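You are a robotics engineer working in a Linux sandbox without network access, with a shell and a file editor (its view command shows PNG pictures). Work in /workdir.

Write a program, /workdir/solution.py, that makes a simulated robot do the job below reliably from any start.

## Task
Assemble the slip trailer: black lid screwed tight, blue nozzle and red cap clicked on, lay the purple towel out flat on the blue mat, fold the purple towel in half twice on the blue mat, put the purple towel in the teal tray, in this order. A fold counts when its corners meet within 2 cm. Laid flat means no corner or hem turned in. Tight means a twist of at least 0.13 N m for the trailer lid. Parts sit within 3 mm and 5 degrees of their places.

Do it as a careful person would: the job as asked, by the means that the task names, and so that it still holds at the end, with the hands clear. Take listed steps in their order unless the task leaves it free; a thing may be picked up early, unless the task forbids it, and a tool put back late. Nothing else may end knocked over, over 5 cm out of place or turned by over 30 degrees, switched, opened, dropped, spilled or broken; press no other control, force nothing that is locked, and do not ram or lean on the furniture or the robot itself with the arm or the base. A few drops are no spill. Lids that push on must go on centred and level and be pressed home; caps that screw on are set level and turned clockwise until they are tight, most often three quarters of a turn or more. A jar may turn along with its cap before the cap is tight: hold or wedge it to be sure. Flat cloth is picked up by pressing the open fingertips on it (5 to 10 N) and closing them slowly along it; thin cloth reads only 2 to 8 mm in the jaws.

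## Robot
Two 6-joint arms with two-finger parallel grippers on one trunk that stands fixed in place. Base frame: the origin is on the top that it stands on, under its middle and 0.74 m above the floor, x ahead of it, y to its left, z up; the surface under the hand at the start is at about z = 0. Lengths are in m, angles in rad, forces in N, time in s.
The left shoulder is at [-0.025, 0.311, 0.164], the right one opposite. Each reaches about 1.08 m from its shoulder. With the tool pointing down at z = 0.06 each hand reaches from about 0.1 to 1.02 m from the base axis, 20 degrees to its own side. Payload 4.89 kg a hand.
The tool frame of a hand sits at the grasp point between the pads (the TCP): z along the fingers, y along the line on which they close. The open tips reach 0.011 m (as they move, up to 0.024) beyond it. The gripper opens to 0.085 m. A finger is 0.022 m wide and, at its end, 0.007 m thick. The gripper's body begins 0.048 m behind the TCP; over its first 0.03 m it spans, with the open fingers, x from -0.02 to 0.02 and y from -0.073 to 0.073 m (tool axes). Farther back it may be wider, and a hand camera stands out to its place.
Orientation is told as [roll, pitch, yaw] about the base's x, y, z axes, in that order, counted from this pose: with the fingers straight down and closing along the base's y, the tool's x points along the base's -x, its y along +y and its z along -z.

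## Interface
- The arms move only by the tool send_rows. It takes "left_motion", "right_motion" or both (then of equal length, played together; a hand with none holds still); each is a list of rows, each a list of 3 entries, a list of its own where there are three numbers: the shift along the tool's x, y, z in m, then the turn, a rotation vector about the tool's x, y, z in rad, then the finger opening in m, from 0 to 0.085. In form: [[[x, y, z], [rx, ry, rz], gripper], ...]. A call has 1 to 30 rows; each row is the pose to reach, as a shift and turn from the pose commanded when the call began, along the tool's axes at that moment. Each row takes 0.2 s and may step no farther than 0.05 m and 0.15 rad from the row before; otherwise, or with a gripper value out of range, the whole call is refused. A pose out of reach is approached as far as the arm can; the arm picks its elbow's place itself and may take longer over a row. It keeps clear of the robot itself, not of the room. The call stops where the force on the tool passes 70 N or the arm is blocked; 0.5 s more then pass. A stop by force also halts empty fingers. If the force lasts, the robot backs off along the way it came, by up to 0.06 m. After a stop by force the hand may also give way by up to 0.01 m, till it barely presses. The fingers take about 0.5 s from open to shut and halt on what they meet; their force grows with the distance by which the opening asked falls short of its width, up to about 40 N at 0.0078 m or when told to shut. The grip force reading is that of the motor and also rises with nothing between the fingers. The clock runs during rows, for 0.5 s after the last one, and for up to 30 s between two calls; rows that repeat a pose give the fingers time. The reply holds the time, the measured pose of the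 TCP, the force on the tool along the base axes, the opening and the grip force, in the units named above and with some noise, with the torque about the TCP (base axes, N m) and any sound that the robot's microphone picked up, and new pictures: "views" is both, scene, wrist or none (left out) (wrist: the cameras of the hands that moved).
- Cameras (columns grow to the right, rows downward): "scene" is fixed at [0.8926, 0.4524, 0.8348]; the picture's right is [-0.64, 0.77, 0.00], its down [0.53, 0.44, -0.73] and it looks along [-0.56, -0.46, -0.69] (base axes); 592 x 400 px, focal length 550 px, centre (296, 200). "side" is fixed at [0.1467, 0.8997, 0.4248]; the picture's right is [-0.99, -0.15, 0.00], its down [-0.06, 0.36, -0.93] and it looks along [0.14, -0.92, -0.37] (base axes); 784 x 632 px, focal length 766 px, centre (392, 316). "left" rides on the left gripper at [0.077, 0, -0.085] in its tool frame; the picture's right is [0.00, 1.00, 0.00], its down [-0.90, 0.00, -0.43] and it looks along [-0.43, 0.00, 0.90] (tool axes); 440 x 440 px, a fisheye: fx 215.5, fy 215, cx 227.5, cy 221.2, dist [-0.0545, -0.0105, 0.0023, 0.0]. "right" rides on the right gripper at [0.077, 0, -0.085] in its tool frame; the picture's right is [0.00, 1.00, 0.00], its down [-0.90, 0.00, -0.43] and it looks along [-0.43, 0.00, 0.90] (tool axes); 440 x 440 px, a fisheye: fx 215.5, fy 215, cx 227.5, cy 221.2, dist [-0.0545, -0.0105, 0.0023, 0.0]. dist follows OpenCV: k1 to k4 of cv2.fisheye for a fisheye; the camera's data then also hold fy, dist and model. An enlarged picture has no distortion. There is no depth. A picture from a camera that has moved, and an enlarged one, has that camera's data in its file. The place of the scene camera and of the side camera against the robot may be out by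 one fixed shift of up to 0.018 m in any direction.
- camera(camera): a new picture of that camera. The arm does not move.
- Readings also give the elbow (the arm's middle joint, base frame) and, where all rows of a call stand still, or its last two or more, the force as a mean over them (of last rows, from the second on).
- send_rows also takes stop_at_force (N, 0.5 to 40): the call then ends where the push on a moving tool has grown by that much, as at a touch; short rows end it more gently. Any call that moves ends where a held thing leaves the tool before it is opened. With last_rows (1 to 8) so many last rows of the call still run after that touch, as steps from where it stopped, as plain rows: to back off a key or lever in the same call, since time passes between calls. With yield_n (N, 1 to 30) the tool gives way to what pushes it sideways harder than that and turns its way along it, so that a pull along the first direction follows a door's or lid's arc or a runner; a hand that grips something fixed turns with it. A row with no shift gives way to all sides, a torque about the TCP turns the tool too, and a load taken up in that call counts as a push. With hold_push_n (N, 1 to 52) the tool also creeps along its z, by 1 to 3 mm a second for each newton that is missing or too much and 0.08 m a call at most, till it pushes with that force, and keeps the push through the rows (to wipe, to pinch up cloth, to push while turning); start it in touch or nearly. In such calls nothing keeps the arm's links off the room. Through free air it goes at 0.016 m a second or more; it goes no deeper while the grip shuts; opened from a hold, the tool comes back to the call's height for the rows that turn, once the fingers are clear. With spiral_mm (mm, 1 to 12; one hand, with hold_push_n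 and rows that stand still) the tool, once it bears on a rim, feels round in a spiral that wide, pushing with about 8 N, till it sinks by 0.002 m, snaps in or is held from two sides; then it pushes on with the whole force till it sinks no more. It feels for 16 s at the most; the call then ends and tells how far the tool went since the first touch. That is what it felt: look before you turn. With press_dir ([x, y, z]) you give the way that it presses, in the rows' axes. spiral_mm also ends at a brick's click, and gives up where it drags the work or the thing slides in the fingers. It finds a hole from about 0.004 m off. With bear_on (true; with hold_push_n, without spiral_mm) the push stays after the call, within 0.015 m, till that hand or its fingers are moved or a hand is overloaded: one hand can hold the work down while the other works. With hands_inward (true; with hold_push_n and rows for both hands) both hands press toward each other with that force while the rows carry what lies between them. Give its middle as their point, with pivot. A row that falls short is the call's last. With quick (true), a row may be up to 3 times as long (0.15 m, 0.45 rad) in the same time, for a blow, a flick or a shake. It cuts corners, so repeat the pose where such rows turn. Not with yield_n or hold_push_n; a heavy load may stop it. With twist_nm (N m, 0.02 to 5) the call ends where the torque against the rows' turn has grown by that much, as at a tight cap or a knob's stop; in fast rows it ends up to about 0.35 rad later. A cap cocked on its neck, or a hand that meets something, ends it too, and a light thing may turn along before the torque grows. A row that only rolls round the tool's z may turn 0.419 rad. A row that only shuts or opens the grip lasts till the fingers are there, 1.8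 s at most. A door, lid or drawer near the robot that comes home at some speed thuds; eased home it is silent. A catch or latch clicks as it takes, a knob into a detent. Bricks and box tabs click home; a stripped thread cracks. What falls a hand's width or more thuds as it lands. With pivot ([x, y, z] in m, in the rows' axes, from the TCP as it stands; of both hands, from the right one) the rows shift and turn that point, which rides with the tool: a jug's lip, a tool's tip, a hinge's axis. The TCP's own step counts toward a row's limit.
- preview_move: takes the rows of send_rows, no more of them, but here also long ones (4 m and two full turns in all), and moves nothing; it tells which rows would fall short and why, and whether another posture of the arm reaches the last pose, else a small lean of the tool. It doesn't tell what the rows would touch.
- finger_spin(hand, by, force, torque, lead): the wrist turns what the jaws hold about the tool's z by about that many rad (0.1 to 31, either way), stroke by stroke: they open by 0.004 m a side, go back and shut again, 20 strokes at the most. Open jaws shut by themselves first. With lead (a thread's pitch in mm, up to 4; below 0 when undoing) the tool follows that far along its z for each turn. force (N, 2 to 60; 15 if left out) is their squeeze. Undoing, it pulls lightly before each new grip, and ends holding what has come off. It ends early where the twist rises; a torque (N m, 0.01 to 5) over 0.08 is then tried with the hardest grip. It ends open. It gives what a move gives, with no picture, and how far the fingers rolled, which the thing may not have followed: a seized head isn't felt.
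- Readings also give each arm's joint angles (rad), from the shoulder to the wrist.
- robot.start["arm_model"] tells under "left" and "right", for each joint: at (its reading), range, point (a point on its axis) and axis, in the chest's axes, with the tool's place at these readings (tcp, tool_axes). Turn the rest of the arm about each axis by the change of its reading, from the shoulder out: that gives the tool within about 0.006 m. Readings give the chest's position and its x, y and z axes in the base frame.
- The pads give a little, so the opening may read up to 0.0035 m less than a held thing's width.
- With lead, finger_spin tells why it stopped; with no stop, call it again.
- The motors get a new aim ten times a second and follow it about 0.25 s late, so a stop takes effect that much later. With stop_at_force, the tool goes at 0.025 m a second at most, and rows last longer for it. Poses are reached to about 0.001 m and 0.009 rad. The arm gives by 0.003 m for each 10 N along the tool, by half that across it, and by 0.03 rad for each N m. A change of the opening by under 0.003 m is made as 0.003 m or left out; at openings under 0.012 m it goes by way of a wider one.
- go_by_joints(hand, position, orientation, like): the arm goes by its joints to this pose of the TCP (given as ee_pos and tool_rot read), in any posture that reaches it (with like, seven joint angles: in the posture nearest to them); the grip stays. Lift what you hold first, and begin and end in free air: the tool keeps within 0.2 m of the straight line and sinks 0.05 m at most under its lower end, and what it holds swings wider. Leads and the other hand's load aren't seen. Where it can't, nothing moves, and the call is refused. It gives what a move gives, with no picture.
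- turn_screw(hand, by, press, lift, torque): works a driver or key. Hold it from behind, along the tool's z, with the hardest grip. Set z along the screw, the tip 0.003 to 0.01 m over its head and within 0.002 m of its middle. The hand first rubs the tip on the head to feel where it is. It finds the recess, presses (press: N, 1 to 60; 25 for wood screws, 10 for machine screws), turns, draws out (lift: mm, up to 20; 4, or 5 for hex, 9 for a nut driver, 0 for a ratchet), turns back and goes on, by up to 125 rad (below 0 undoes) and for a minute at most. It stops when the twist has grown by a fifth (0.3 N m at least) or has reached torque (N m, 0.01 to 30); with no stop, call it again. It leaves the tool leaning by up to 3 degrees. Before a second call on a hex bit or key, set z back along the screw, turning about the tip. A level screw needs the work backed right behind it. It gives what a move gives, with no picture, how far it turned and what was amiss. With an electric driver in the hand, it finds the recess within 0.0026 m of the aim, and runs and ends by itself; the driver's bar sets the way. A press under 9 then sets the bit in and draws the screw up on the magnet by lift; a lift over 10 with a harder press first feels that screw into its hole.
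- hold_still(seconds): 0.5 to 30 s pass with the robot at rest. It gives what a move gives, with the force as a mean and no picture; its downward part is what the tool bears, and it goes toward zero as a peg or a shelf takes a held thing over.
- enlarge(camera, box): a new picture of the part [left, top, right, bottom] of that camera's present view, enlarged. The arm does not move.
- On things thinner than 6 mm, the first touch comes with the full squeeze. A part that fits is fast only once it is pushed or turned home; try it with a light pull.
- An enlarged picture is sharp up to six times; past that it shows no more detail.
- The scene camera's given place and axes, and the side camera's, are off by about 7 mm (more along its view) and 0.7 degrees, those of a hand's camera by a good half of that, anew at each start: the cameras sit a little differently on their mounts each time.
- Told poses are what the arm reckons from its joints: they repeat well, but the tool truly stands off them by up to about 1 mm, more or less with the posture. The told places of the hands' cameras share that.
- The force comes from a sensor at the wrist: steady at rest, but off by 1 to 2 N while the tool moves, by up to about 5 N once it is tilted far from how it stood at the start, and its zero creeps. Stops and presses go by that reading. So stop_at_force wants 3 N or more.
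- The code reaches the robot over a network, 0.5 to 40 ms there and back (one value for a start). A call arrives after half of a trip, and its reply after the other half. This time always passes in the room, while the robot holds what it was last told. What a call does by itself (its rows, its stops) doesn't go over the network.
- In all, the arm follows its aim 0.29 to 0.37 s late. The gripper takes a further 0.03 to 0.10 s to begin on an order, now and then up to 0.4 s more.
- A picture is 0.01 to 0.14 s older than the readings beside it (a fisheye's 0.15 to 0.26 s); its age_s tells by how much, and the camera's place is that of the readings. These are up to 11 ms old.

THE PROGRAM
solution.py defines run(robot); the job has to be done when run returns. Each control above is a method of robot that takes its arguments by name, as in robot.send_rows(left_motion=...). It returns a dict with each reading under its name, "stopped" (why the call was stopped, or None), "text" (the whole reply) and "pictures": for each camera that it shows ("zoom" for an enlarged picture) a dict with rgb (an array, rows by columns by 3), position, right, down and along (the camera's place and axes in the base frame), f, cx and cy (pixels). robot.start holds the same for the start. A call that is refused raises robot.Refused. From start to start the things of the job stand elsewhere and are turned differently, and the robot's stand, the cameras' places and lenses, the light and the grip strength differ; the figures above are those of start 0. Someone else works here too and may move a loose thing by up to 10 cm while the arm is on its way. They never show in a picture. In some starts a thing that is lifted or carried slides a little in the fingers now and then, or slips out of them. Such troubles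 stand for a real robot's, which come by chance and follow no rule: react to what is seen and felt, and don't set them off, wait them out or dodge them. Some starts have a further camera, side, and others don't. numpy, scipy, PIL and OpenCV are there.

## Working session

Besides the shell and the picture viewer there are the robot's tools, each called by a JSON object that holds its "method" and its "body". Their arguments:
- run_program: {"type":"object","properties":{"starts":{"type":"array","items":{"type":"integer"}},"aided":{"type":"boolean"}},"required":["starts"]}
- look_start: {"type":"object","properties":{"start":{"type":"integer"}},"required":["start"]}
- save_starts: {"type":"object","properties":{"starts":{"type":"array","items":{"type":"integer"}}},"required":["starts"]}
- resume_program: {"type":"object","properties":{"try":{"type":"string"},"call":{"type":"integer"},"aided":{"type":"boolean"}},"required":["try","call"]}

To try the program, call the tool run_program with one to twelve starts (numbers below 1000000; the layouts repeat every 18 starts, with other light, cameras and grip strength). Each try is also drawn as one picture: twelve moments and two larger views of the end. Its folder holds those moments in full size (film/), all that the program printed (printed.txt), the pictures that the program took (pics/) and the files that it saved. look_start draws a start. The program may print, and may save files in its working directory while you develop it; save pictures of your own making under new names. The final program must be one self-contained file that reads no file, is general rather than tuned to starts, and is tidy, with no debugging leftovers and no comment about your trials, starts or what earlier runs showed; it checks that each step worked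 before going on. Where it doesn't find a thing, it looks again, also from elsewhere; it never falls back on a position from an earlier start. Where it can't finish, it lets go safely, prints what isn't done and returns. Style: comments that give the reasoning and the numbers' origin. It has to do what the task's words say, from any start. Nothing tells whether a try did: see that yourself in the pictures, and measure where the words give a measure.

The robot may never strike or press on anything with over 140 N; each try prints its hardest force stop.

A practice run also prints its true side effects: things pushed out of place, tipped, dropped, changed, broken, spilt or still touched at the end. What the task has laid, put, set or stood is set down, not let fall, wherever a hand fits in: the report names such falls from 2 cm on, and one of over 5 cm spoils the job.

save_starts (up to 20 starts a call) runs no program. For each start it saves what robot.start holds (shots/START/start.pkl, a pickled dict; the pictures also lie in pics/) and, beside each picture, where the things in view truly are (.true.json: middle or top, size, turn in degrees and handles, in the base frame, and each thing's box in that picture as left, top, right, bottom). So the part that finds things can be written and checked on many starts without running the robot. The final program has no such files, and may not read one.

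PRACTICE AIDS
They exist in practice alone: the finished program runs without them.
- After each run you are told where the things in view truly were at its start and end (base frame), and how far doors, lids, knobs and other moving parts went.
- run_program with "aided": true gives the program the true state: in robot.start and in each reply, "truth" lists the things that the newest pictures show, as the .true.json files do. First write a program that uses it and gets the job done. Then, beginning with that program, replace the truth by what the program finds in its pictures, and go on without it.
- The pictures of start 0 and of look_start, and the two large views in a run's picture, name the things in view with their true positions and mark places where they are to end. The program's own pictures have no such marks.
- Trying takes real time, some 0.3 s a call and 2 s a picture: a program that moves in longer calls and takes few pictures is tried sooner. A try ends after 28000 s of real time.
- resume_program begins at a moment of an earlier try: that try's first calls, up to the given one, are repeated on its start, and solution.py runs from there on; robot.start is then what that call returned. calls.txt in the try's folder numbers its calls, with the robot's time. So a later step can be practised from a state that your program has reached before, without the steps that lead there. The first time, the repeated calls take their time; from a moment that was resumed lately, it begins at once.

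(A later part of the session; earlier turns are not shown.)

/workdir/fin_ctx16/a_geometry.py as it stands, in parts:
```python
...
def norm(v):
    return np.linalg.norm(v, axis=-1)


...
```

View /workdir/runs/094_start285/film.png

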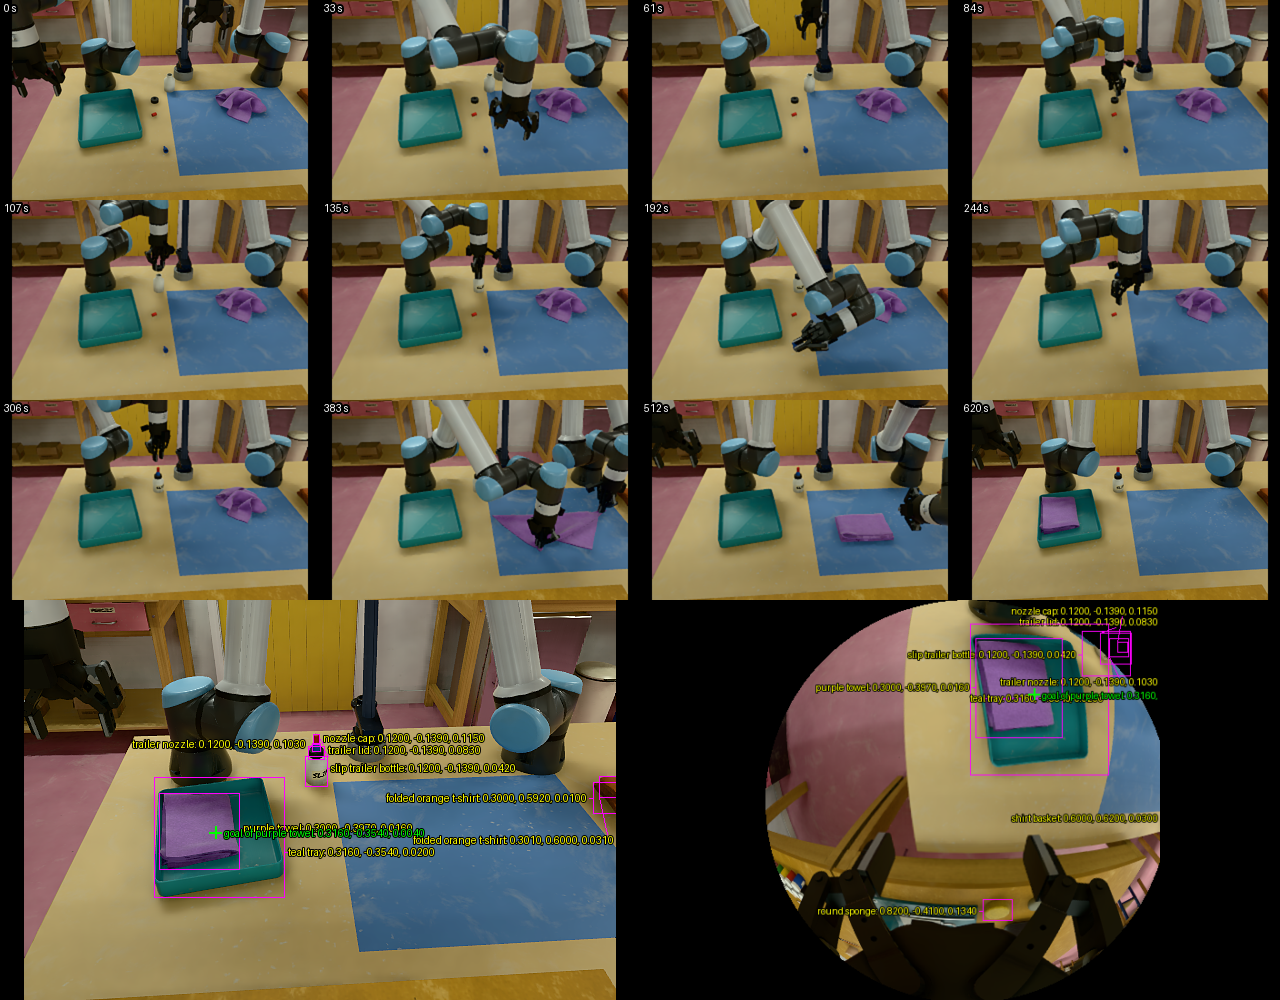

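```bash
cd /workdir; cat fin/g_trailer.py
```

```text
# ---------------------------------------------------------------------------------------------
# Assembling the slip trailer
# ---------------------------------------------------------------------------------------------

# Heights of each part's open end over the table: level with the top of what it goes onto, and home.
MEETS = {LID: 0.084, NOZZLE: 0.095, CAP: 0.120}
HOME = {LID: 0.070, NOZZLE: 0.086, CAP: 0.104}
ON_THREAD = 0.075  # the lid when it rests on the thread, 10.4 rad from tight at a pitch of 3 mm
STROKE = 5.7  # of the wrist, within its range
HELD_STROKE = 1.1  # beside the left hand, where the two stay 10 mm apart
HOLD_LEAN = 0.9  # of the left hand: its body is then under the right one's, its camera off the table
TIGHT = 0.2  # N m: the 0.13 asked for, and a margin for the reading's noise
TOWEL_ROOM = 0.266  # that hand goes 0.215 m right of the towel's origin; it and the cap are 0.047 m thick
LID_PUSH, SNAP_PUSH = 12, 17  # N. A weak grip of 24 N lets a part slide from about 18 N on.


class Assembly(Handler):
    def __init__(self, table):
        super().__init__(table)
        self.lid_on = False
        self.tried = None  # the part last pushed on, which a failed try may have left there

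    # -- the bottle --

    def find_bottle(self):
        """The bottle's axis to a few tenths of a millimetre, from straight above its dark mouth or
        its lid: seen from there, an error in height makes none in place."""
        table = self.table
        shape, floor = (LID, HOME[LID]) if self.lid_on else (MOUTH, 0.0)
        for point in table.places(BOTTLE):
            for _ in range(4):
                table.look_down(point, table.trailer_top + 0.055)
                view = self.eyes.close(RIGHT, point + 0.08 * UP, 0.04)
                fits = [fit_outline(view, pixels, lambda x, y: shape.standing(x, y, floor),
                                    box[:2], (0.001,) * 2)
                        for pixels, box in outlines(view, shape, table.mat, 0.08)]
                part, miss = min(fits, key=lambda fit: fit[1], default=(None, 1))
                say('bottle', part and part.base, miss, 'nadir', view.position)
                # A dark disc is the bottle's top only if its white shoulder shows round it.
                found = miss < 0.0012 and sample(is_white(view, table.mat), view.project(
                    SHOULDER_RING.standing(*part.base[:2]).rings())).mean() > 0.35
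                seen = [flat(part.base)] if found else table.sightings(self.eyes.wide(RIGHT), BOTTLE)
                if not seen:
                    break
                last, point = point, min(seen, key=lambda place: norm(place - point))
                table.parts[BOTTLE] = BOTTLE.standing(*point[:2])
                if found and norm(point - last) < 0.006:
                    return point
        raise Trouble("the bottle is nowhere to be seen")

    def workable(self, point, margin=0.004):
        """Whether the upright hand can turn all round over a bottle at this point."""
        obstacles = self.table.obstacles(BOTTLE)
        return all(self.table.room(upright_at(RIGHT, point + 0.093 * UP, roll), 0.05, obstacles) > margin
                   for roll in np.linspace(-STROKE / 2, STROKE / 2, 20))

    def shift_bottle(self, suits):
        """Move the bottle to the nearest place that suits. It skims the table, so that it would
        stay on its foot if it slipped."""
        table, arms = self.table, self.arms
        start = self.find_bottle()
        self.pick_anyhow(table.parts[BOTTLE])
        grip, obstacles = arms.pose(RIGHT), table.obstacles()
        for distance, yaw in itertools.product(np.arange(0.0, 0.3, 0.01), YAWS):
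            way = np.linspace(0, distance, 8)[:, None] * toward(yaw)
            beside = norm((start + way)[:, None, :2] - obstacles[:, :2]) - obstacles[:, 2] - BOTTLE.radius
            if (beside.min() > min(0.008, beside[0].min() - 1e-6) and suits(start + way[-1])
                    and all(table.room(Pose(grip.p + step, grip.R), 0.05, obstacles) > 0 for step in way)):
                table.parts[BOTTLE] = BOTTLE.standing(*(start + way[-1])[:2])
                arms.shift([RIGHT], 0.006 * UP)
                arms.shift([RIGHT], way[-1], seconds=1 + 10 * distance)
                arms.touch(RIGHT, 0.012, step=0.002)
                self.let_go()
                return self.withdraw()
        raise Trouble("there is no free place for the bottle")

    def make_room(self):
        """Move the bottle if it is cramped, or where the right hand will pass with the towel."""
        table = self.table

        def suits(place, margin):
            return place[1] < table.towel_origin[1] - TOWEL_ROOM - margin and self.workable(place, margin)

        if BOTTLE in table.parts and not suits(table.parts[BOTTLE].base, 0.004):
            self.shift_bottle(lambda place: suits(place, 0.012))

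    # -- putting the parts on --

    def bring_over(self, shape):
        """Take the part and hold it 10 mm above its place."""
        arms = self.arms
        self.take_upright(shape)
        axis = self.find_bottle()
        if not self.workable(axis):
            raise Trouble("the bottle stands where the hand has no room")
        roll = np.clip(arm_joints(RIGHT, arms.pose(RIGHT))[5], -2.4, 2.4)
        R = upright_at(RIGHT, axis + 0.1 * UP, -STROKE / 2 if shape is LID else roll).R
        hover = Pose(axis + (MEETS[shape] + 0.01) * UP - R @ self.in_hand(), R)
        arms.travel(RIGHT, hover, height=arms.pose(RIGHT).p[2])
        arms.settle(RIGHT, hover, 0.0003)

    def in_hand(self):
        """The held part's open end in the tool frame. The pads centre it along their own line."""
        part, grip = self.held
        return grip.R.T @ (part.base - grip.p) * vec(1, 0, 1)

    def height(self):
        """Of the held part's open end, unless it has slid in the fingers."""
        pose = self.arms.pose(RIGHT)
        return (pose.p + pose.R @ self.in_hand())[2]

    def sink_to(self, height, force):
        return self.arms.touch(RIGHT, self.height() - height, force, step=0.002 if force < 10 else 0.001)

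    def feel_round(self):
        """Let a part that bears on a rim find its way in; tell how far it sank."""
        before = self.height()
        self.arms.send({RIGHT: [(self.arms.pose(RIGHT), 0)] * 2}, hold_push_n=8, spiral_mm=5)
        self.unload()
        return before - self.height()

    def roll_to(self, angle, **options):
        return self.arms.roll(RIGHT, angle - arm_joints(RIGHT, self.arms.pose(RIGHT))[5], **options)

    def start_lid(self):
        """Set the lid on the neck. Where it goes straight on, give it the first stroke too."""
        self.bring_over(LID)
        if not self.sink_to(ON_THREAD - 0.006, 4):
            raise Trouble("the lid did not meet the bottle's neck")
        say('LID touch', self.height())
        if self.height() > (MEETS[LID] + ON_THREAD) / 2 and self.feel_round() > 0.005:
            # It is on the neck, but may sit off the tool's axis. Turning would drag the bottle.
            self.lid_on = True
            self.let_go()
            return self.withdraw()
        before = self.height()
        stopped = self.roll_to(STROKE / 2, step=0.25, hold_push_n=LID_PUSH, twist_nm=TIGHT)
        say('LID sank', before - self.height(), stopped)
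        # On the thread a stroke draws it down by 2.7 mm; on the rim, or cocked, it stays up.
        if stopped or before - self.height() < 0.0014:
            self.roll_to(-STROKE / 2, step=0.25, hold_push_n=5)
            self.unload()
            raise Trouble("the lid did not take the thread")
        self.lid_on = True

    def new_grip(self, roll):
        """Open, turn the wrist to this angle, and take hold of the lid again."""
        held = self.held
        self.let_go()
        self.roll_to(roll)
        self.close(LID, self.arms.opening[RIGHT] - 0.006)
        self.held = held

    def bottle_grips(self, lid_grip):
        """Poses in which the left hand can hold the bottle's body, each with the angle of the right
        wrist at which the two hands stand side by side, their cameras out of the way."""
        table, axis, options = self.table, flat(lid_grip), []
        obstacles = table.obstacles(BOTTLE)
        for aside in np.arange(-1.4, 1.41, 0.1):
            side = heading(SHOULDER * MIRROR[LEFT] - axis) + aside
            R = leaning(toward(side), HOLD_LEAN) @ down(side + math.pi)
            grip = backed(Pose(axis + 0.04 * UP, R), 0.008)
            room = min(table.room(backed(grip, by), OPEN, obstacles, LEFT) for by in (0, 0.05, 0.12))
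            roll = arm_joints(RIGHT, Pose(lid_grip, down(side)))[5]
            if room > 0.003 and abs(roll) + HELD_STROKE / 2 < ROLL_RANGE:
                options.append((abs(aside) - 50 * min(room, 0.02), (grip, roll)))
        return best_first(options)

    def tighten(self):
        """On the table the bottle turns along from about 0.05 N m on, so the left hand holds it."""
        arms = self.arms
        options = self.bottle_grips(arms.pose(RIGHT).p)
        for grip, roll in options[:6]:
            self.new_grip(roll - HELD_STROKE / 2)
            if arms.reaches(LEFT, backed(grip, 0.12)):
                break
        else:
            raise Trouble("the left hand cannot get at the bottle")
        arms.travel(LEFT, backed(grip, 0.12), OPEN)
        try:
            arms.move({LEFT: grip}, seconds=2.0)
            arms.settle(LEFT, grip, 0.001)
            arms.grip([LEFT], 0.07, 0.062, 0.056, 0.052, 0.048, 0.045, 0.045)
            if arms.gap(LEFT) < 0.048:
                raise Trouble("the left hand missed the bottle")
            for _ in range(12):  # enough for the whole thread, had the bottle turned along
                stopped = self.roll_to(roll + HELD_STROKE / 2, step=0.05, twist_nm=TIGHT)
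                say('LID twist', arms.reply["right_torque"], arms.reply["left_torque"], stopped)
                if stopped and "torque" in stopped:
                    return self.let_go()
                self.new_grip(roll - HELD_STROKE / 2)
            raise Trouble("the lid did not come tight")
        finally:
            arms.grip([LEFT], 0.056, 0.07, OPEN, OPEN)
            arms.move({LEFT: backed(arms.pose(LEFT), 0.12)}, seconds=1.5)
            arms.travel(LEFT, PARKED[LEFT])

    def screw_lid(self):
        if not self.lid_on:
            self.start_lid()
        self.table.trailer_top = ON_THREAD + LID.length
        if not self.held:
            lid = LID.standing(*self.find_bottle()[:2], ON_THREAD)
            self.pick(lid, [upright_at(RIGHT, upright_grip(lid, 0).p, -STROKE / 2)])
            self.roll_to(STROKE / 2, step=0.25, hold_push_n=LID_PUSH, twist_nm=TIGHT)
        self.new_grip(-STROKE / 2)
        self.roll_to(STROKE / 2, step=0.25, hold_push_n=LID_PUSH, twist_nm=TIGHT)
        say('LID down', self.height())
        self.tighten()

    def sits(self, shape, axis):
        """Whether the right camera, as it stands, shows the part on the trailer."""
        part = shape.standing(*axis[:2], HOME[shape])
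        view = self.eyes.close(RIGHT, part.centre, 0.035)
        rings = part.rings()[:2]
        inside = (rings + rings.mean(axis=(0, 1))) / 2
        share = sample(shape.colour(view, self.table.mat), view.project(inside)).mean()
        say('sits', shape.name, share)
        return share > 0.4

    def push_on(self, shape):
        """Push the held part on. It snaps home at about 12 N."""
        arms = self.arms
        snaps = arms.snaps
        for _ in range(3):
            if not self.sink_to(HOME[shape] - 0.004, 4):
                raise Trouble(f"the {shape.name} did not meet the trailer")
            say('PRESS touch', self.height())
            self.sink_to(HOME[shape] - 0.004 - SNAP_PUSH * COMPLIANCE, SNAP_PUSH)
            say('PRESS end', self.height(), arms.snaps - snaps)
            if arms.snaps > snaps or self.height() < MEETS[shape] - 0.006:
                break
            self.feel_round()
        else:
            raise Trouble(f"the {shape.name} does not find its seat")
        self.let_go()
        return arms.snaps > snaps

    def press_on(self, shape, axis):
        """A weak grip lets the part slide before it snaps; a fingertip on its top cannot slide."""
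        arms = self.arms
        snaps = arms.snaps
        top = upright_at(RIGHT, axis + (HOME[shape] + shape.length + fingertip(0)) * UP, 0.0)
        hover = self.table.go([Pose(top.p + 0.025 * UP + 0.0035 * top.R[:, 1], top.R)], 0.0)
        arms.settle(RIGHT, hover)
        arms.touch(RIGHT, 0.028, step=0.002)
        arms.touch(RIGHT, 0.02, force=30, step=0.001)
        self.unload()
        return arms.snaps > snaps

    def click_on(self, shape):
        """Tell whether it was heard to snap."""
        if self.tried is shape:
            axis = self.find_bottle()
            if self.sits(shape, axis):
                return self.press_on(shape, axis)
        self.bring_over(shape)
        self.tried = shape
        return self.push_on(shape)

    def add(self, shape):
        table = self.table
        self.make_room()
        if shape is LID:
            self.screw_lid()
        elif not self.click_on(shape):
            raise Trouble(f"the {shape.name} did not click")
        # Pressing pushes the bottle a few millimetres along; it now stands under the hand.
        axis = flat(self.arms.pose(RIGHT).p)
        table.parts[BOTTLE], table.trailer_top = BOTTLE.standing(*axis[:2]), HOME[shape] + shape.length
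        self.withdraw()
        if shape is not LID and not self.sits(shape, axis):
            raise Trouble(f"the {shape.name} did not stay on")
```

```bash
cd /workdir; cat > v/t.py <<'E'
import json,glob,numpy as np
rows=[]
for run in ('085','086','087','088','089','090','091','092','093'):
    for f in sorted(glob.glob('runs/%s_*/res.txt'%run)):
        for l in open(f):
            R=json.loads(l)
            if 'f2' in R and 'C' in R['f2']:
                C=np.array(R['f2']['C'])[:,:2]; D=np.linalg.norm(C[:,None]-C[None],axis=-1)*1e3
                C1=np.array(R['f1']['C'])[:,:2]; D1=np.linalg.norm(C1[:,None]-C1[None],axis=-1)*1e3+1e3*np.eye(4)
                st=[s for t,s in R.get('sts',[]) if t=='f2']
                rows.append((f[5:17],R['cycle'],D.max(),D1.min(axis=1).max(),st[0] if st else -1,R.get('err','')[:50]))
a=np.array([r[2] for r in rows if r[1]==0]); print(len(a),np.percentile(a,[5,25,50,75,90,95]),(a>=20).mean())
a=np.array([r[2] for r in rows if r[1]>0]); print(len(a),np.percentile(a,[5,25,50,75,90,95]),(a>=20).mean())
a=np.array([r[3] for r in rows]); print('f1',np.percentile(a,[5,25,50,75,90,95]),(a>=20).mean())
for r in rows:
    if r[2]>=19.5: print(r[0],r[1],round(r[2],1),round(r[3],1),r[4],r[5])
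E
python3 v/t.py; cat fin/f_parts.py
```

```text
82 [15.29705854 16.4924225  17.4642492  18.68154169 19.41648784 19.92485885] 0.04878048780487805
42 [15.         15.69220396 16.88152731 18.68154169 23.90867928 44.34554961] 0.14285714285714285
f1 [ 8.55275197 12.         13.03840481 14.79013448 16.36449981 17.71580928] 0.016129032258064516
087_start201 0 20.6 13.4 -1 
087_start207 0 20.4 15.0 -1 
087_start210 0 230.1 11.2 -1 f2@138 the corners of the second fold do not meet
087_start211 0 19.7 19.7 -1 tray@170 a move ended early (stopped in row 5 (rig
088_start223 0 20.2 15.3 15.5 tray@184 the towel has not kept its folds in the t
088_start223 2 24.0 7.1 17.5 
088_start228 0 19.9 15.3 16.5 tray@157 a layer of the towel has slipped out of t
090_start233 1 43.2 39.6 25.5 f2@337 the corners of the second fold do not meet
090_start234 0 19.9 17.5 17.5 tray@195 forced tray
090_start235 1 44.4 11.7 -1 f2@334 the corners of the second fold do not meet
090_start236 0 19.7 16.3 17.0 tray@177 forced tray
091_start252 1 165.6 11.0 -1 f2@311 the corners of the second fold do not meet
091_start254 2 23.1 27.7 12.0 
092_start257 1 172.8 11.7 -1 f2@273 the corners of the second fold do not meet
# ---------------------------------------------------------------------------------------------
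# Finding and handling the loose parts
# ---------------------------------------------------------------------------------------------

# Where an upright part is gripped: the height of the fingertips over its foot, and its width there.
# The bottle is taken at the neck, or at the lid once that is on.
GRIP = {BOTTLE: (0.074, 0.035), LID: (0.003, 0.035), NOZZLE: (0.005, 0.0166), CAP: (0.008, 0.0137)}
PLAY = 0.016  # by which the fingers are wider than a part while they go down round it
COMPLIANCE = 0.00047  # m by which arm and pads give for each newton along the tool

# Standing a part up: it is picked with the wrist leaning toward its closed end, and put down with
# the wrist leaning 70 degrees the other way, where the gripper's body is 12 mm from the table.
# That leaves it 12 to 19 degrees from upright, and it topples only from 35 degrees on.
PICK_LEAN = {LID: -0.14, NOZZLE: -0.30, CAP: -0.14}
PICK_STATION = {LID: 0.012, NOZZLE: 0.012, CAP: 0.015}  # of the pads' middle, from the open end
STAND_LEAN = math.radians(70)

YAWS = np.radians(np.arange(0, 360, 15))


def grip_pose(point, yaw, gaps, lean=0.0, roll=0.0, lowest=0.001):
    """The pose with `point` on the tool's axis and the fingertips' lowest corner at `lowest`."""
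    R = leaning(toward(yaw), lean) @ leaning(left_of(toward(yaw)), roll) @ down(yaw)
    corner = min(fingertip(gap) * R[2, 2] - 0.011 * abs(R[2, 0]) - (gap / 2 + 0.007) * abs(R[2, 1])
                 for gap in gaps)
    return Pose(point + R[:, 2] * (lowest - corner - point[2]) / R[2, 2], R)


def gaps_for(shape):
    """The opening with which to go down round a part, and the one at which it is held."""
    return GRIP[shape][1] + PLAY, GRIP[shape][1]


def upright_grip(part, yaw, lean=0.0):
    height = part.base[2] + GRIP[part.shape][0]
    return grip_pose(flat(part.base) + (height + 0.008) * UP, yaw, gaps_for(part.shape), lean,
                     lowest=height)


def stand_up_grips(part):
    """A part on its head can be taken from any side; it takes two turns to come upright."""
    shape = part.shape
    yaws = YAWS if part.axis[2] < -0.95 else [heading(-part.axis)]
    lean = PICK_LEAN[shape] if part.axis[2] > -0.5 else -0.3
    return [grip_pose(part.base + PICK_STATION[shape] * part.axis, yaw, gaps_for(shape), lean,
                      lowest=part.floor + 0.001) for yaw in yaws]


class Handler:
    """The right hand's work with loose parts."""

    def __init__(self, table):
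        self.table, self.arms, self.eyes = table, table.arms, table.eyes
        self.held = None  # (part, pose of the hand), both as they were at the pick

    # -- looking --

    def examine(self, shape, point):
        """A close look at what may be the part; None if it is not."""
        table = self.table
        for _ in range(3):
            table.look_down(point, gap=OPEN)
            table.note_things(self.eyes.wide(RIGHT))
            part = self.fit(shape, point)
            if part:
                return self.orient_cap(part) if shape is CAP and part.upright else part
            if shape not in table.parts or norm(flat(table.parts[shape].centre - point)) < 0.015:
                return None
            point = flat(table.parts[shape].centre)  # it has been moved meanwhile
        return None

    def fit(self, shape, point):
        view = self.eyes.close(RIGHT, flat(point) + 0.01 * UP, 0.045, wait=False)
        fits = [fit_part(view, shape, pixels, box, self.table.floor_at(box.centre))[0]
                for pixels, box in outlines(view, shape, self.table.mat, 0.01)]
        part, miss = min(fits, key=lambda fit: fit[1], default=(None, 1))
        say('fit', shape.name, part and (part.centre, part.axis), miss)
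        # The right shape misses by about 0.2 mm, a wrong one by 1.5 mm or more.
        return part if miss < 0.0008 else None

    def orient_cap(self, cap):
        """A standing cap has the same outline either way up, but its open end shows a dark hole."""
        view = self.eyes.close(RIGHT, cap.centre, 0.03, wait=False)
        top = Part(CAP, cap.base + CAP.length * UP, -UP)
        rim = top.rings()[0] - top.base
        inner, outer = (np.median(sample(view.colours[2], view.project(top.base + share * rim)))
                        for share in (0.15, 0.78))
        return top if inner < 0.6 * outer else cap

    def find(self, shape):
        """The loose part, from a close look at each place where it may be."""
        for point in self.table.places(shape):
            try:
                part = self.examine(shape, point)
            except OutOfReach:
                continue
            if part:
                self.table.parts[shape] = part
                return part
        raise Trouble(f"the {shape.name} is nowhere to be seen")

    # -- picking up and putting down --

    def pick(self, part, grips, gap=None):
        """Close on the part in the first of these poses that the arm can take."""
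        arms, gap = self.arms, gap or gaps_for(part.shape)[0]
        hover = self.table.go((raised(grip, 0.03) for grip in grips), gap, part.shape, deeper=0.03)
        arms.settle(RIGHT, hover, 0.001)
        if arms.touch(RIGHT, arms.pose(RIGHT).p[2] - hover.p[2] + 0.027, force=5):
            raise Trouble(f"the fingers met something on the way down to the {part.shape.name}")
        arms.settle(RIGHT, raised(hover, -0.03))
        self.close(part.shape, gap)
        self.held = part, arms.pose(RIGHT)
        self.table.parts.pop(part.shape, None)

    def close(self, shape, gap):
        """In small steps, so that the pads do not flick a light part away."""
        width = GRIP[shape][1]
        self.arms.grip([RIGHT], *np.arange(gap - 0.004, width - 0.004, -0.0032), 0, 0)
        if not 0.7 * width < self.arms.gap(RIGHT) < width + 0.01:
            raise Trouble(f"the fingers missed the {shape.name}")

    def unload(self):
        """Take the push off before the fingers open, or the hand would lurch down."""
        for _ in range(3):
            if self.arms.load(RIGHT) < 2.5:
                return
            self.arms.shift([RIGHT], COMPLIANCE * (self.arms.load(RIGHT) - 1) * UP, seconds=0.4)

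    def let_go(self):
        self.unload()
        gaps = self.arms.gap(RIGHT) + vec(0.003, 0.006, 0.01, PLAY, PLAY)
        self.arms.grip([RIGHT], *np.minimum(gaps, OPEN))
        self.held = None

    def withdraw(self):
        self.arms.move({RIGHT: raised(backed(self.arms.pose(RIGHT), 0.045), 0.005)}, seconds=1.0)

    def put_down(self, options):
        """Set the held part on the table in the first (pose, part there) that can be reached."""
        arms, hovers = self.arms, [raised(pose, 0.025) for pose, _ in options]
        hover = self.table.go(hovers, deeper=0.02)
        there = next(there for (_, there), other in zip(options, hovers) if other is hover)
        arms.touch(RIGHT, 0.034, step=0.002)
        self.table.parts[there.shape] = there
        self.let_go()
        self.withdraw()

    def spots(self, near, obstacles):
        """Places with room all round for the upright hand, the nearest to `near` first."""
        grid = [vec(x, y, 0) for x in np.arange(0.3, 0.62, 0.04) for y in np.arange(-0.3, 0.2, 0.04)]
        free = [spot for spot in grid if norm(flat(spot - SHOULDER)) > 0.33
                and abs(self.table.mat.outside(spot)) > 0.025 and not self.table.floor_at(spot)
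                and (norm(obstacles[:, :2] - spot[:2]) - obstacles[:, 2]).min() > 0.09]
        return sorted(free, key=lambda spot: norm(spot - flat(near)))

    def effort(self, grip, pose):
        """A measure of the way from one pose to another, to choose the shortest."""
        return abs(arm_joints(RIGHT, pose) - arm_joints(RIGHT, grip)).max() + 3 * norm(pose.p - grip.p)

    def roomy_grips(self, part, grips, margin, obstacles=None):
        """Those of the grips that leave the hand this margin, the roomy and near ones first."""
        table = self.table
        obstacles = table.obstacles(part.shape) if obstacles is None else obstacles
        rooms = [table.room(grip, gaps_for(part.shape)[0], obstacles) for grip in grips]
        return best_first([(0.2 * table.joint_travel(grip) - 100 * min(room, 0.03), grip)
                           for room, grip in zip(rooms, grips) if room > margin])

    def stand_up(self, part):
        table, shape = self.table, part.shape
        obstacles, gaps = table.obstacles(shape), gaps_for(shape)
        self.pick(part, self.roomy_grips(part, stand_up_grips(part), 0.012))
        options = []
        for spot, yaw in itertools.product(self.spots(part.centre, obstacles), YAWS):
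            pose = grip_pose(spot + 0.011 * UP, yaw, gaps, STAND_LEAN)
            if table.room(pose, gaps[0], obstacles) > 0.025:
                there = shape.standing(*(pose.p + pose.R[:, 2] * fingertip(gaps[1]))[:2])
                options.append((self.effort(self.held[1], pose), (pose, there)))
        self.put_down(best_first(options))

    def pick_anyhow(self, part):
        """Pick a part where the hand is cramped, in a grip that only has to carry it."""
        shape, options = part.shape, []
        obstacles, (wide, width) = self.table.obstacles(shape), gaps_for(shape)
        leans = (0, -0.3, 0.3, -0.55, 0.55)
        if abs(part.axis[2]) > 0.95:
            standing = shape.standing(*part.base[:2], part.floor)
            grips = [(abs(lean), upright_grip(standing, yaw, lean), wide) for yaw in YAWS for lean in leans]
        else:
            # Gripped askew, a round part turns in between the pads by itself.
            grips, thick = [], shape.heights[1]
            for end, skew, lean, roll in itertools.product((0, math.pi), (0, -0.3, 0.3, -0.55, 0.55),
                                                           leans, (0, -0.15, 0.15)):
                yaw = heading(part.axis) + end + skew
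                gap = width + 0.012 + thick * abs(math.sin(skew))
                point = part.base + thick / 2 * part.axis - 0.01 * lean * toward(yaw)
                grips.append((abs(lean) + 1.5 * abs(skew) + 3 * abs(roll),
                              grip_pose(point, yaw, (gap, width), lean, roll, part.floor + 0.001), gap))
        for cost, pose, gap in grips:
            room = self.table.room(pose, gap, obstacles)
            if room > 0.002:
                cost += 0.03 * self.table.joint_travel(pose) - 50 * min(room, 0.015)
                options.append((cost, (pose, gap)))
        for grip, gap in best_first(options)[:30]:
            with contextlib.suppress(OutOfReach):
                square = unit(part.axis - (part.axis @ grip.R[:, 1]) * flat(grip.R[:, 1]))
                return self.pick(Part(shape, part.centre - square * shape.length / 2, square), [grip], gap)
        raise Trouble(f"the {shape.name} lies where the hand cannot get at it")

    def set_aside(self):
        """Put the held part down as it was taken, at a place where the hand has room."""
        table, (part, grip) = self.table, self.held
        obstacles, options = table.obstacles(), []
        foot = flat(part.centre) + part.floor * UP
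        for spot, yaw in itertools.product(self.spots(self.arms.pose(RIGHT).p, obstacles)[:25], YAWS):
            spin = turn(yaw * UP)
            pose = Pose(spot + spin @ (grip.p - foot), spin @ grip.R)
            there = Part(part.shape, spot + spin @ (part.base - foot), spin @ part.axis)
            if table.room(pose, gaps_for(part.shape)[0], obstacles) > 0.02 and (
                    abs(part.axis[2]) > 0.95
                    or self.roomy_grips(there, stand_up_grips(there), 0.025, obstacles)):
                options.append((self.effort(grip, pose), (pose, there)))
        self.put_down(best_first(options))

    def take_upright(self, shape):
        """Get the part into the upright hand, open end down."""
        for _ in range(6):
            part = self.find(shape)
            try:
                if part.upright:
                    grips = [upright_grip(part, yaw) for yaw in YAWS]
                    return self.pick(part, self.roomy_grips(part, grips, 0.008))
                self.stand_up(part)
            except OutOfReach:
                if not self.held:
                    self.pick_anyhow(part)
                self.set_aside()
        raise Trouble(f"the {shape.name} will not stand up")

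    def free_hand(self):
        """After a mishap: set down what the fingers still hold, and take them clear."""
        self.arms.wait()
        if self.held and self.arms.gap(RIGHT) > 0.005:
            if self.held[0].shape is not BOTTLE:
                return self.set_aside()
            self.arms.touch(RIGHT, 0.012, step=0.002)
        self.let_go()
        self.withdraw()
```

```bash
cd /workdir; head -5 runs/094_start291/calls.txt | cut -c1-300; ls runs/094_start291 runs/094_start291/pics | head -30
```

```text
1 1.9 s send_rows
2 3.3 s send_rows
3 4.3 s hold_still
4 4.3 s camera
5 8.4 s send_rows
runs/094_start291:
calls.txt
film
film.png
pics
printed.txt
solution.py

runs/094_start291/pics:
000_left.json
000_left.png
000_right.json
000_right.png
000_scene.json
000_scene.png
000_side.json
000_side.png
004_left.json
004_left.png
008_left.json
008_left.png
011_left.json
011_left.png
016_left.json
016_left.png
023_right.json
023_right.png
024_zoom.json
024_zoom.png
028_right.json
```

```bash
cd /workdir; for s in 291 295 296 292; do echo $s; awk '$4!="send_rows"{printf "%s:%s:%s ",$1,$2,substr($4,1,3)}' runs/094_start$s/calls.txt | cut -c1-1500; echo; done; cat runs/094_start291/pics/024_zoom.json | cut -c1-600
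```

```text
291
3:4.3:hol 4:4.3:cam 6:9.4:hol 7:9.4:cam 9:12.6:hol 10:12.6:cam 13:21.5:hol 14:21.5:cam 18:34.2:hol 19:34.2:cam 20:34.2:enl 22:40.2:hol 23:40.2:cam 24:40.2:enl 26:46.3:hol 27:46.3:cam 28:46.3:enl 29:46.3:pre 31:51.6:hol 32:51.6:cam 33:52.2:pre 35:55.1:hol 36:55.1:cam 37:55.1:enl 38:55.3:pre 45:64.9:pre 49:70.2:hol 50:70.2:enl 68:115.3:pre 80:143.4:pre 82:146.6:hol 83:146.6:cam 84:146.7:enl 85:147.1:pre 94:167.5:pre 101:181.4:pre 104:187.8:hol 105:187.8:cam 106:187.8:enl 107:188.2:pre 115:198.1:pre 118:201.9:hol 119:201.9:enl 120:202.1:pre 122:203.9:hol 123:203.9:enl 133:219.0:hol 134:219.0:enl 135:219.2:pre 137:221.7:hol 138:221.7:cam 139:221.7:enl 140:222.0:pre 146:235.2:hol 149:238.8:pre 151:241.3:hol 152:241.3:cam 153:241.3:enl 154:241.4:pre 156:243.9:hol 157:243.9:cam 158:243.9:enl 159:244.3:pre 167:255.9:pre 174:266.0:pre 176:268.6:hol 177:268.7:cam 178:268.7:enl 179:269.0:pre 186:277.7:pre 193:290.3:pre 196:296.1:hol 197:296.1:cam 198:296.2:enl 199:296.5:enl 200:296.6:pre 206:304.1:pre 209:308.7:hol 210:308.7:enl 220:324.4:hol 221:324.4:enl 225:333.1:hol 226:333.1:cam 237:363.9:hol 238:363.9:cam 253:390.9:hol 254:390.9:cam 268:422.7:hol 269:422.7:cam 270:423.7:hol 271:423.7:enl 272:424.7:hol 273:424.7:enl 274:425.7:hol 275:425.7:enl 276:426.8:hol 277:426.8:enl 300:476.6:hol 301:476.7:cam 304:482.7:hol 305:482.7:enl 306:483.7:hol 307:483.7:enl 327:526.8:hol 328:526.8:cam 332:533.6:hol 333:533.6:enl 336:540.1:hol 337:540.1:cam 346:564.5:hol 347:564.5:cam 356:583.2:hol 357:

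295
3:4.3:hol 4:4.3:cam 6:9.4:hol 7:9.4:cam 9:12.7:hol 10:12.7:cam 13:21.6:hol 14:21.6:cam 18:34.5:hol 19:34.5:cam 20:34.5:enl 22:40.6:hol 23:40.6:cam 24:40.6:enl 26:46.7:hol 27:46.7:cam 28:46.7:enl 29:46.8:pre 31:52.0:hol 32:52.0:cam 33:52.8:pre 35:55.6:hol 36:55.6:cam 37:55.7:enl 38:55.9:pre 46:65.8:pre 49:69.9:hol 50:69.9:enl 71:134.3:pre 84:165.1:pre 86:168.6:hol 87:168.6:cam 88:168.7:enl 89:169.1:pre 95:177.3:pre 102:190.7:pre 105:196.5:hol 106:196.5:cam 107:196.6:enl 108:197.0:pre 116:206.9:pre 119:211.8:hol 120:211.8:enl 130:227.4:hol 131:227.4:enl 132:227.7:pre 134:231.5:hol 135:231.5:cam 136:231.5:enl 137:231.9:pre 143:240.0:pre 150:250.3:pre 152:252.8:hol 153:252.8:cam 154:252.8:enl 155:253.2:pre 164:264.8:hol 167:268.4:pre 169:270.8:hol 170:270.8:cam 171:270.9:enl 172:271.2:pre 174:273.3:hol 175:273.3:cam 176:273.3:enl 177:273.7:pre 185:283.8:pre 192:296.1:pre 195:302.0:hol 196:302.0:cam 197:302.0:enl 198:302.4:enl 199:302.5:pre 207:312.2:pre 210:317.6:hol 211:317.6:enl 221:333.2:hol 222:333.3:enl 226:342.4:hol 227:342.4:cam 238:372.9:hol 239:372.9:cam 254:405.1:hol 255:405.1:cam 269:437.1:hol 270:437.1:cam 271:438.1:hol 272:438.1:enl 273:439.2:hol 274:439.2:enl 275:440.2:hol 276:440.2:enl 277:441.2:hol 278:441.3:enl 286:457.9:hol 287:457.9:cam 288:459.0:hol 289:459.0:enl 290:460.0:hol 291:460.0:enl 292:461.0:hol 293:461.1:enl 294:462.1:hol 295:462.1:enl 317:511.9:hol 318:511.9:cam 321:518.0:hol 322:518.0:enl 323:519.0:hol 324:519.0:enl 344:561.4:hol 345:561.4:cam 349:

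296
3:4.3:hol 4:4.4:cam 6:9.5:hol 7:9.5:cam 9:12.8:hol 10:12.8:cam 13:21.8:hol 14:21.8:cam 18:34.4:hol 19:34.4:cam 20:34.4:enl 22:40.5:hol 23:40.6:cam 24:40.6:enl 26:46.7:hol 27:46.7:cam 28:46.8:enl 29:46.9:pre 31:52.0:hol 32:52.0:cam 33:52.8:pre 35:56.4:hol 36:56.5:enl 37:56.7:pre 39:58.6:hol 40:58.6:enl 41:58.8:pre 51:73.1:pre 53:77.2:hol 54:77.2:cam 55:77.3:enl 56:77.5:pre 64:87.8:pre 67:94.0:hol 68:94.0:enl 79:124.2:pre 81:126.2:hol 82:126.3:enl 83:126.4:pre 99:161.1:pre 111:189.2:pre 113:193.4:hol 114:193.4:cam 115:193.6:enl 116:194.0:pre 122:202.2:pre 129:216.6:pre 132:222.7:hol 133:222.8:cam 134:222.9:enl 135:223.3:pre 142:232.7:pre 145:237.6:hol 146:237.6:enl 156:253.7:hol 157:253.7:enl 158:253.9:pre 161:256.8:hol 162:256.9:cam 163:256.9:enl 164:257.4:pre 170:267.8:hol 173:272.2:pre 175:274.7:hol 176:274.7:cam 177:274.8:enl 178:274.9:pre 182:279.1:hol 183:279.1:cam 184:279.2:enl 185:279.6:pre 191:288.1:pre 198:298.3:pre 200:301.8:hol 201:301.8:cam 202:301.9:enl 203:302.2:pre 211:313.4:pre 218:326.2:pre 221:333.1:hol 222:333.1:cam 223:333.2:enl 224:333.5:enl 225:333.6:pre 233:343.3:pre 236:347.2:hol 237:347.2:enl 247:363.2:hol 248:363.2:enl 252:372.2:hol 253:372.3:cam 264:403.5:hol 265:403.6:cam 279:430.0:hol 280:430.1:cam 294:462.4:hol 295:462.4:cam 296:463.4:hol 297:463.5:enl 298:464.5:hol 299:464.6:enl 300:465.6:hol 301:465.6:enl 302:466.7:hol 303:466.7:enl 325:517.1:hol 326:517.2:cam 329:523.3:hol 330:523.3:enl 331:524.4:hol 332:524.4:enl 352:567.6:hol 353:567.6:cam 35

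292
3:3.9:hol 4:3.9:cam 6:9.0:hol 7:9.0:cam 9:12.3:hol 10:12.3:cam 13:21.2:hol 14:21.2:cam 18:34.3:hol 19:34.3:cam 20:34.4:enl 22:40.4:hol 23:40.5:cam 24:40.5:enl 26:46.5:hol 27:46.6:cam 28:46.6:enl 29:46.7:pre 31:52.0:hol 32:52.0:cam 33:52.7:pre 35:56.4:hol 36:56.4:cam 37:56.5:enl 38:56.7:pre 46:66.7:pre 53:77.3:pre 55:79.8:hol 56:79.8:cam 57:79.9:enl 58:80.1:pre 64:87.7:pre 67:91.4:hol 68:91.4:enl 69:91.6:pre 71:93.5:hol 72:93.5:enl 89:132.6:pre 101:161.5:pre 103:164.3:hol 104:164.4:cam 105:164.4:enl 106:164.9:pre 113:174.5:pre 120:188.5:pre 123:194.3:hol 124:194.4:cam 125:194.5:enl 126:194.8:pre 132:202.9:pre 136:208.3:hol 137:208.3:enl 147:223.6:hol 148:223.7:enl 149:223.9:pre 151:226.5:hol 152:226.5:cam 153:226.6:enl 154:226.9:pre 162:239.0:pre 169:252.1:pre 173:259.9:hol 174:260.0:cam 175:260.0:enl 176:260.4:enl 177:260.5:pre 183:268.1:pre 186:271.5:hol 187:271.6:enl 195:285.0:hol 196:285.1:enl 200:293.9:hol 201:294.0:cam 212:324.4:hol 213:324.4:cam 227:350.2:hol 228:350.2:cam 242:382.1:hol 243:382.1:cam 244:383.1:hol 245:383.1:enl 246:384.2:hol 247:384.2:enl 248:385.3:hol 249:385.3:enl 250:386.4:hol 251:386.4:enl 259:402.7:hol 260:402.8:cam 261:403.8:hol 262:403.8:enl 263:404.9:hol 264:404.9:enl 265:405.9:hol 266:406.0:enl 267:407.0:hol 268:407.1:enl 290:460.4:hol 291:460.4:cam 294:466.5:hol 295:466.5:enl 296:467.6:hol 297:467.6:enl 317:509.8:hol 318:509.8:cam 322:516.7:hol 323:516.7:enl 326:523.4:hol 327:523.4:cam 336:548.2:hol 337:548.2:cam 346:567.5:hol 347:567.5:cam 35

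{"position": [0.6727, -0.1586, 0.2353], "right": [-0.6551, -0.7556, 0.0003], "down": [-0.6815, 0.591, 0.4316], "along": [-0.3262, 0.2825, -0.902], "f": 488.0, "cx": 223.3, "cy": 463.1, "age_s": 0.194}
```

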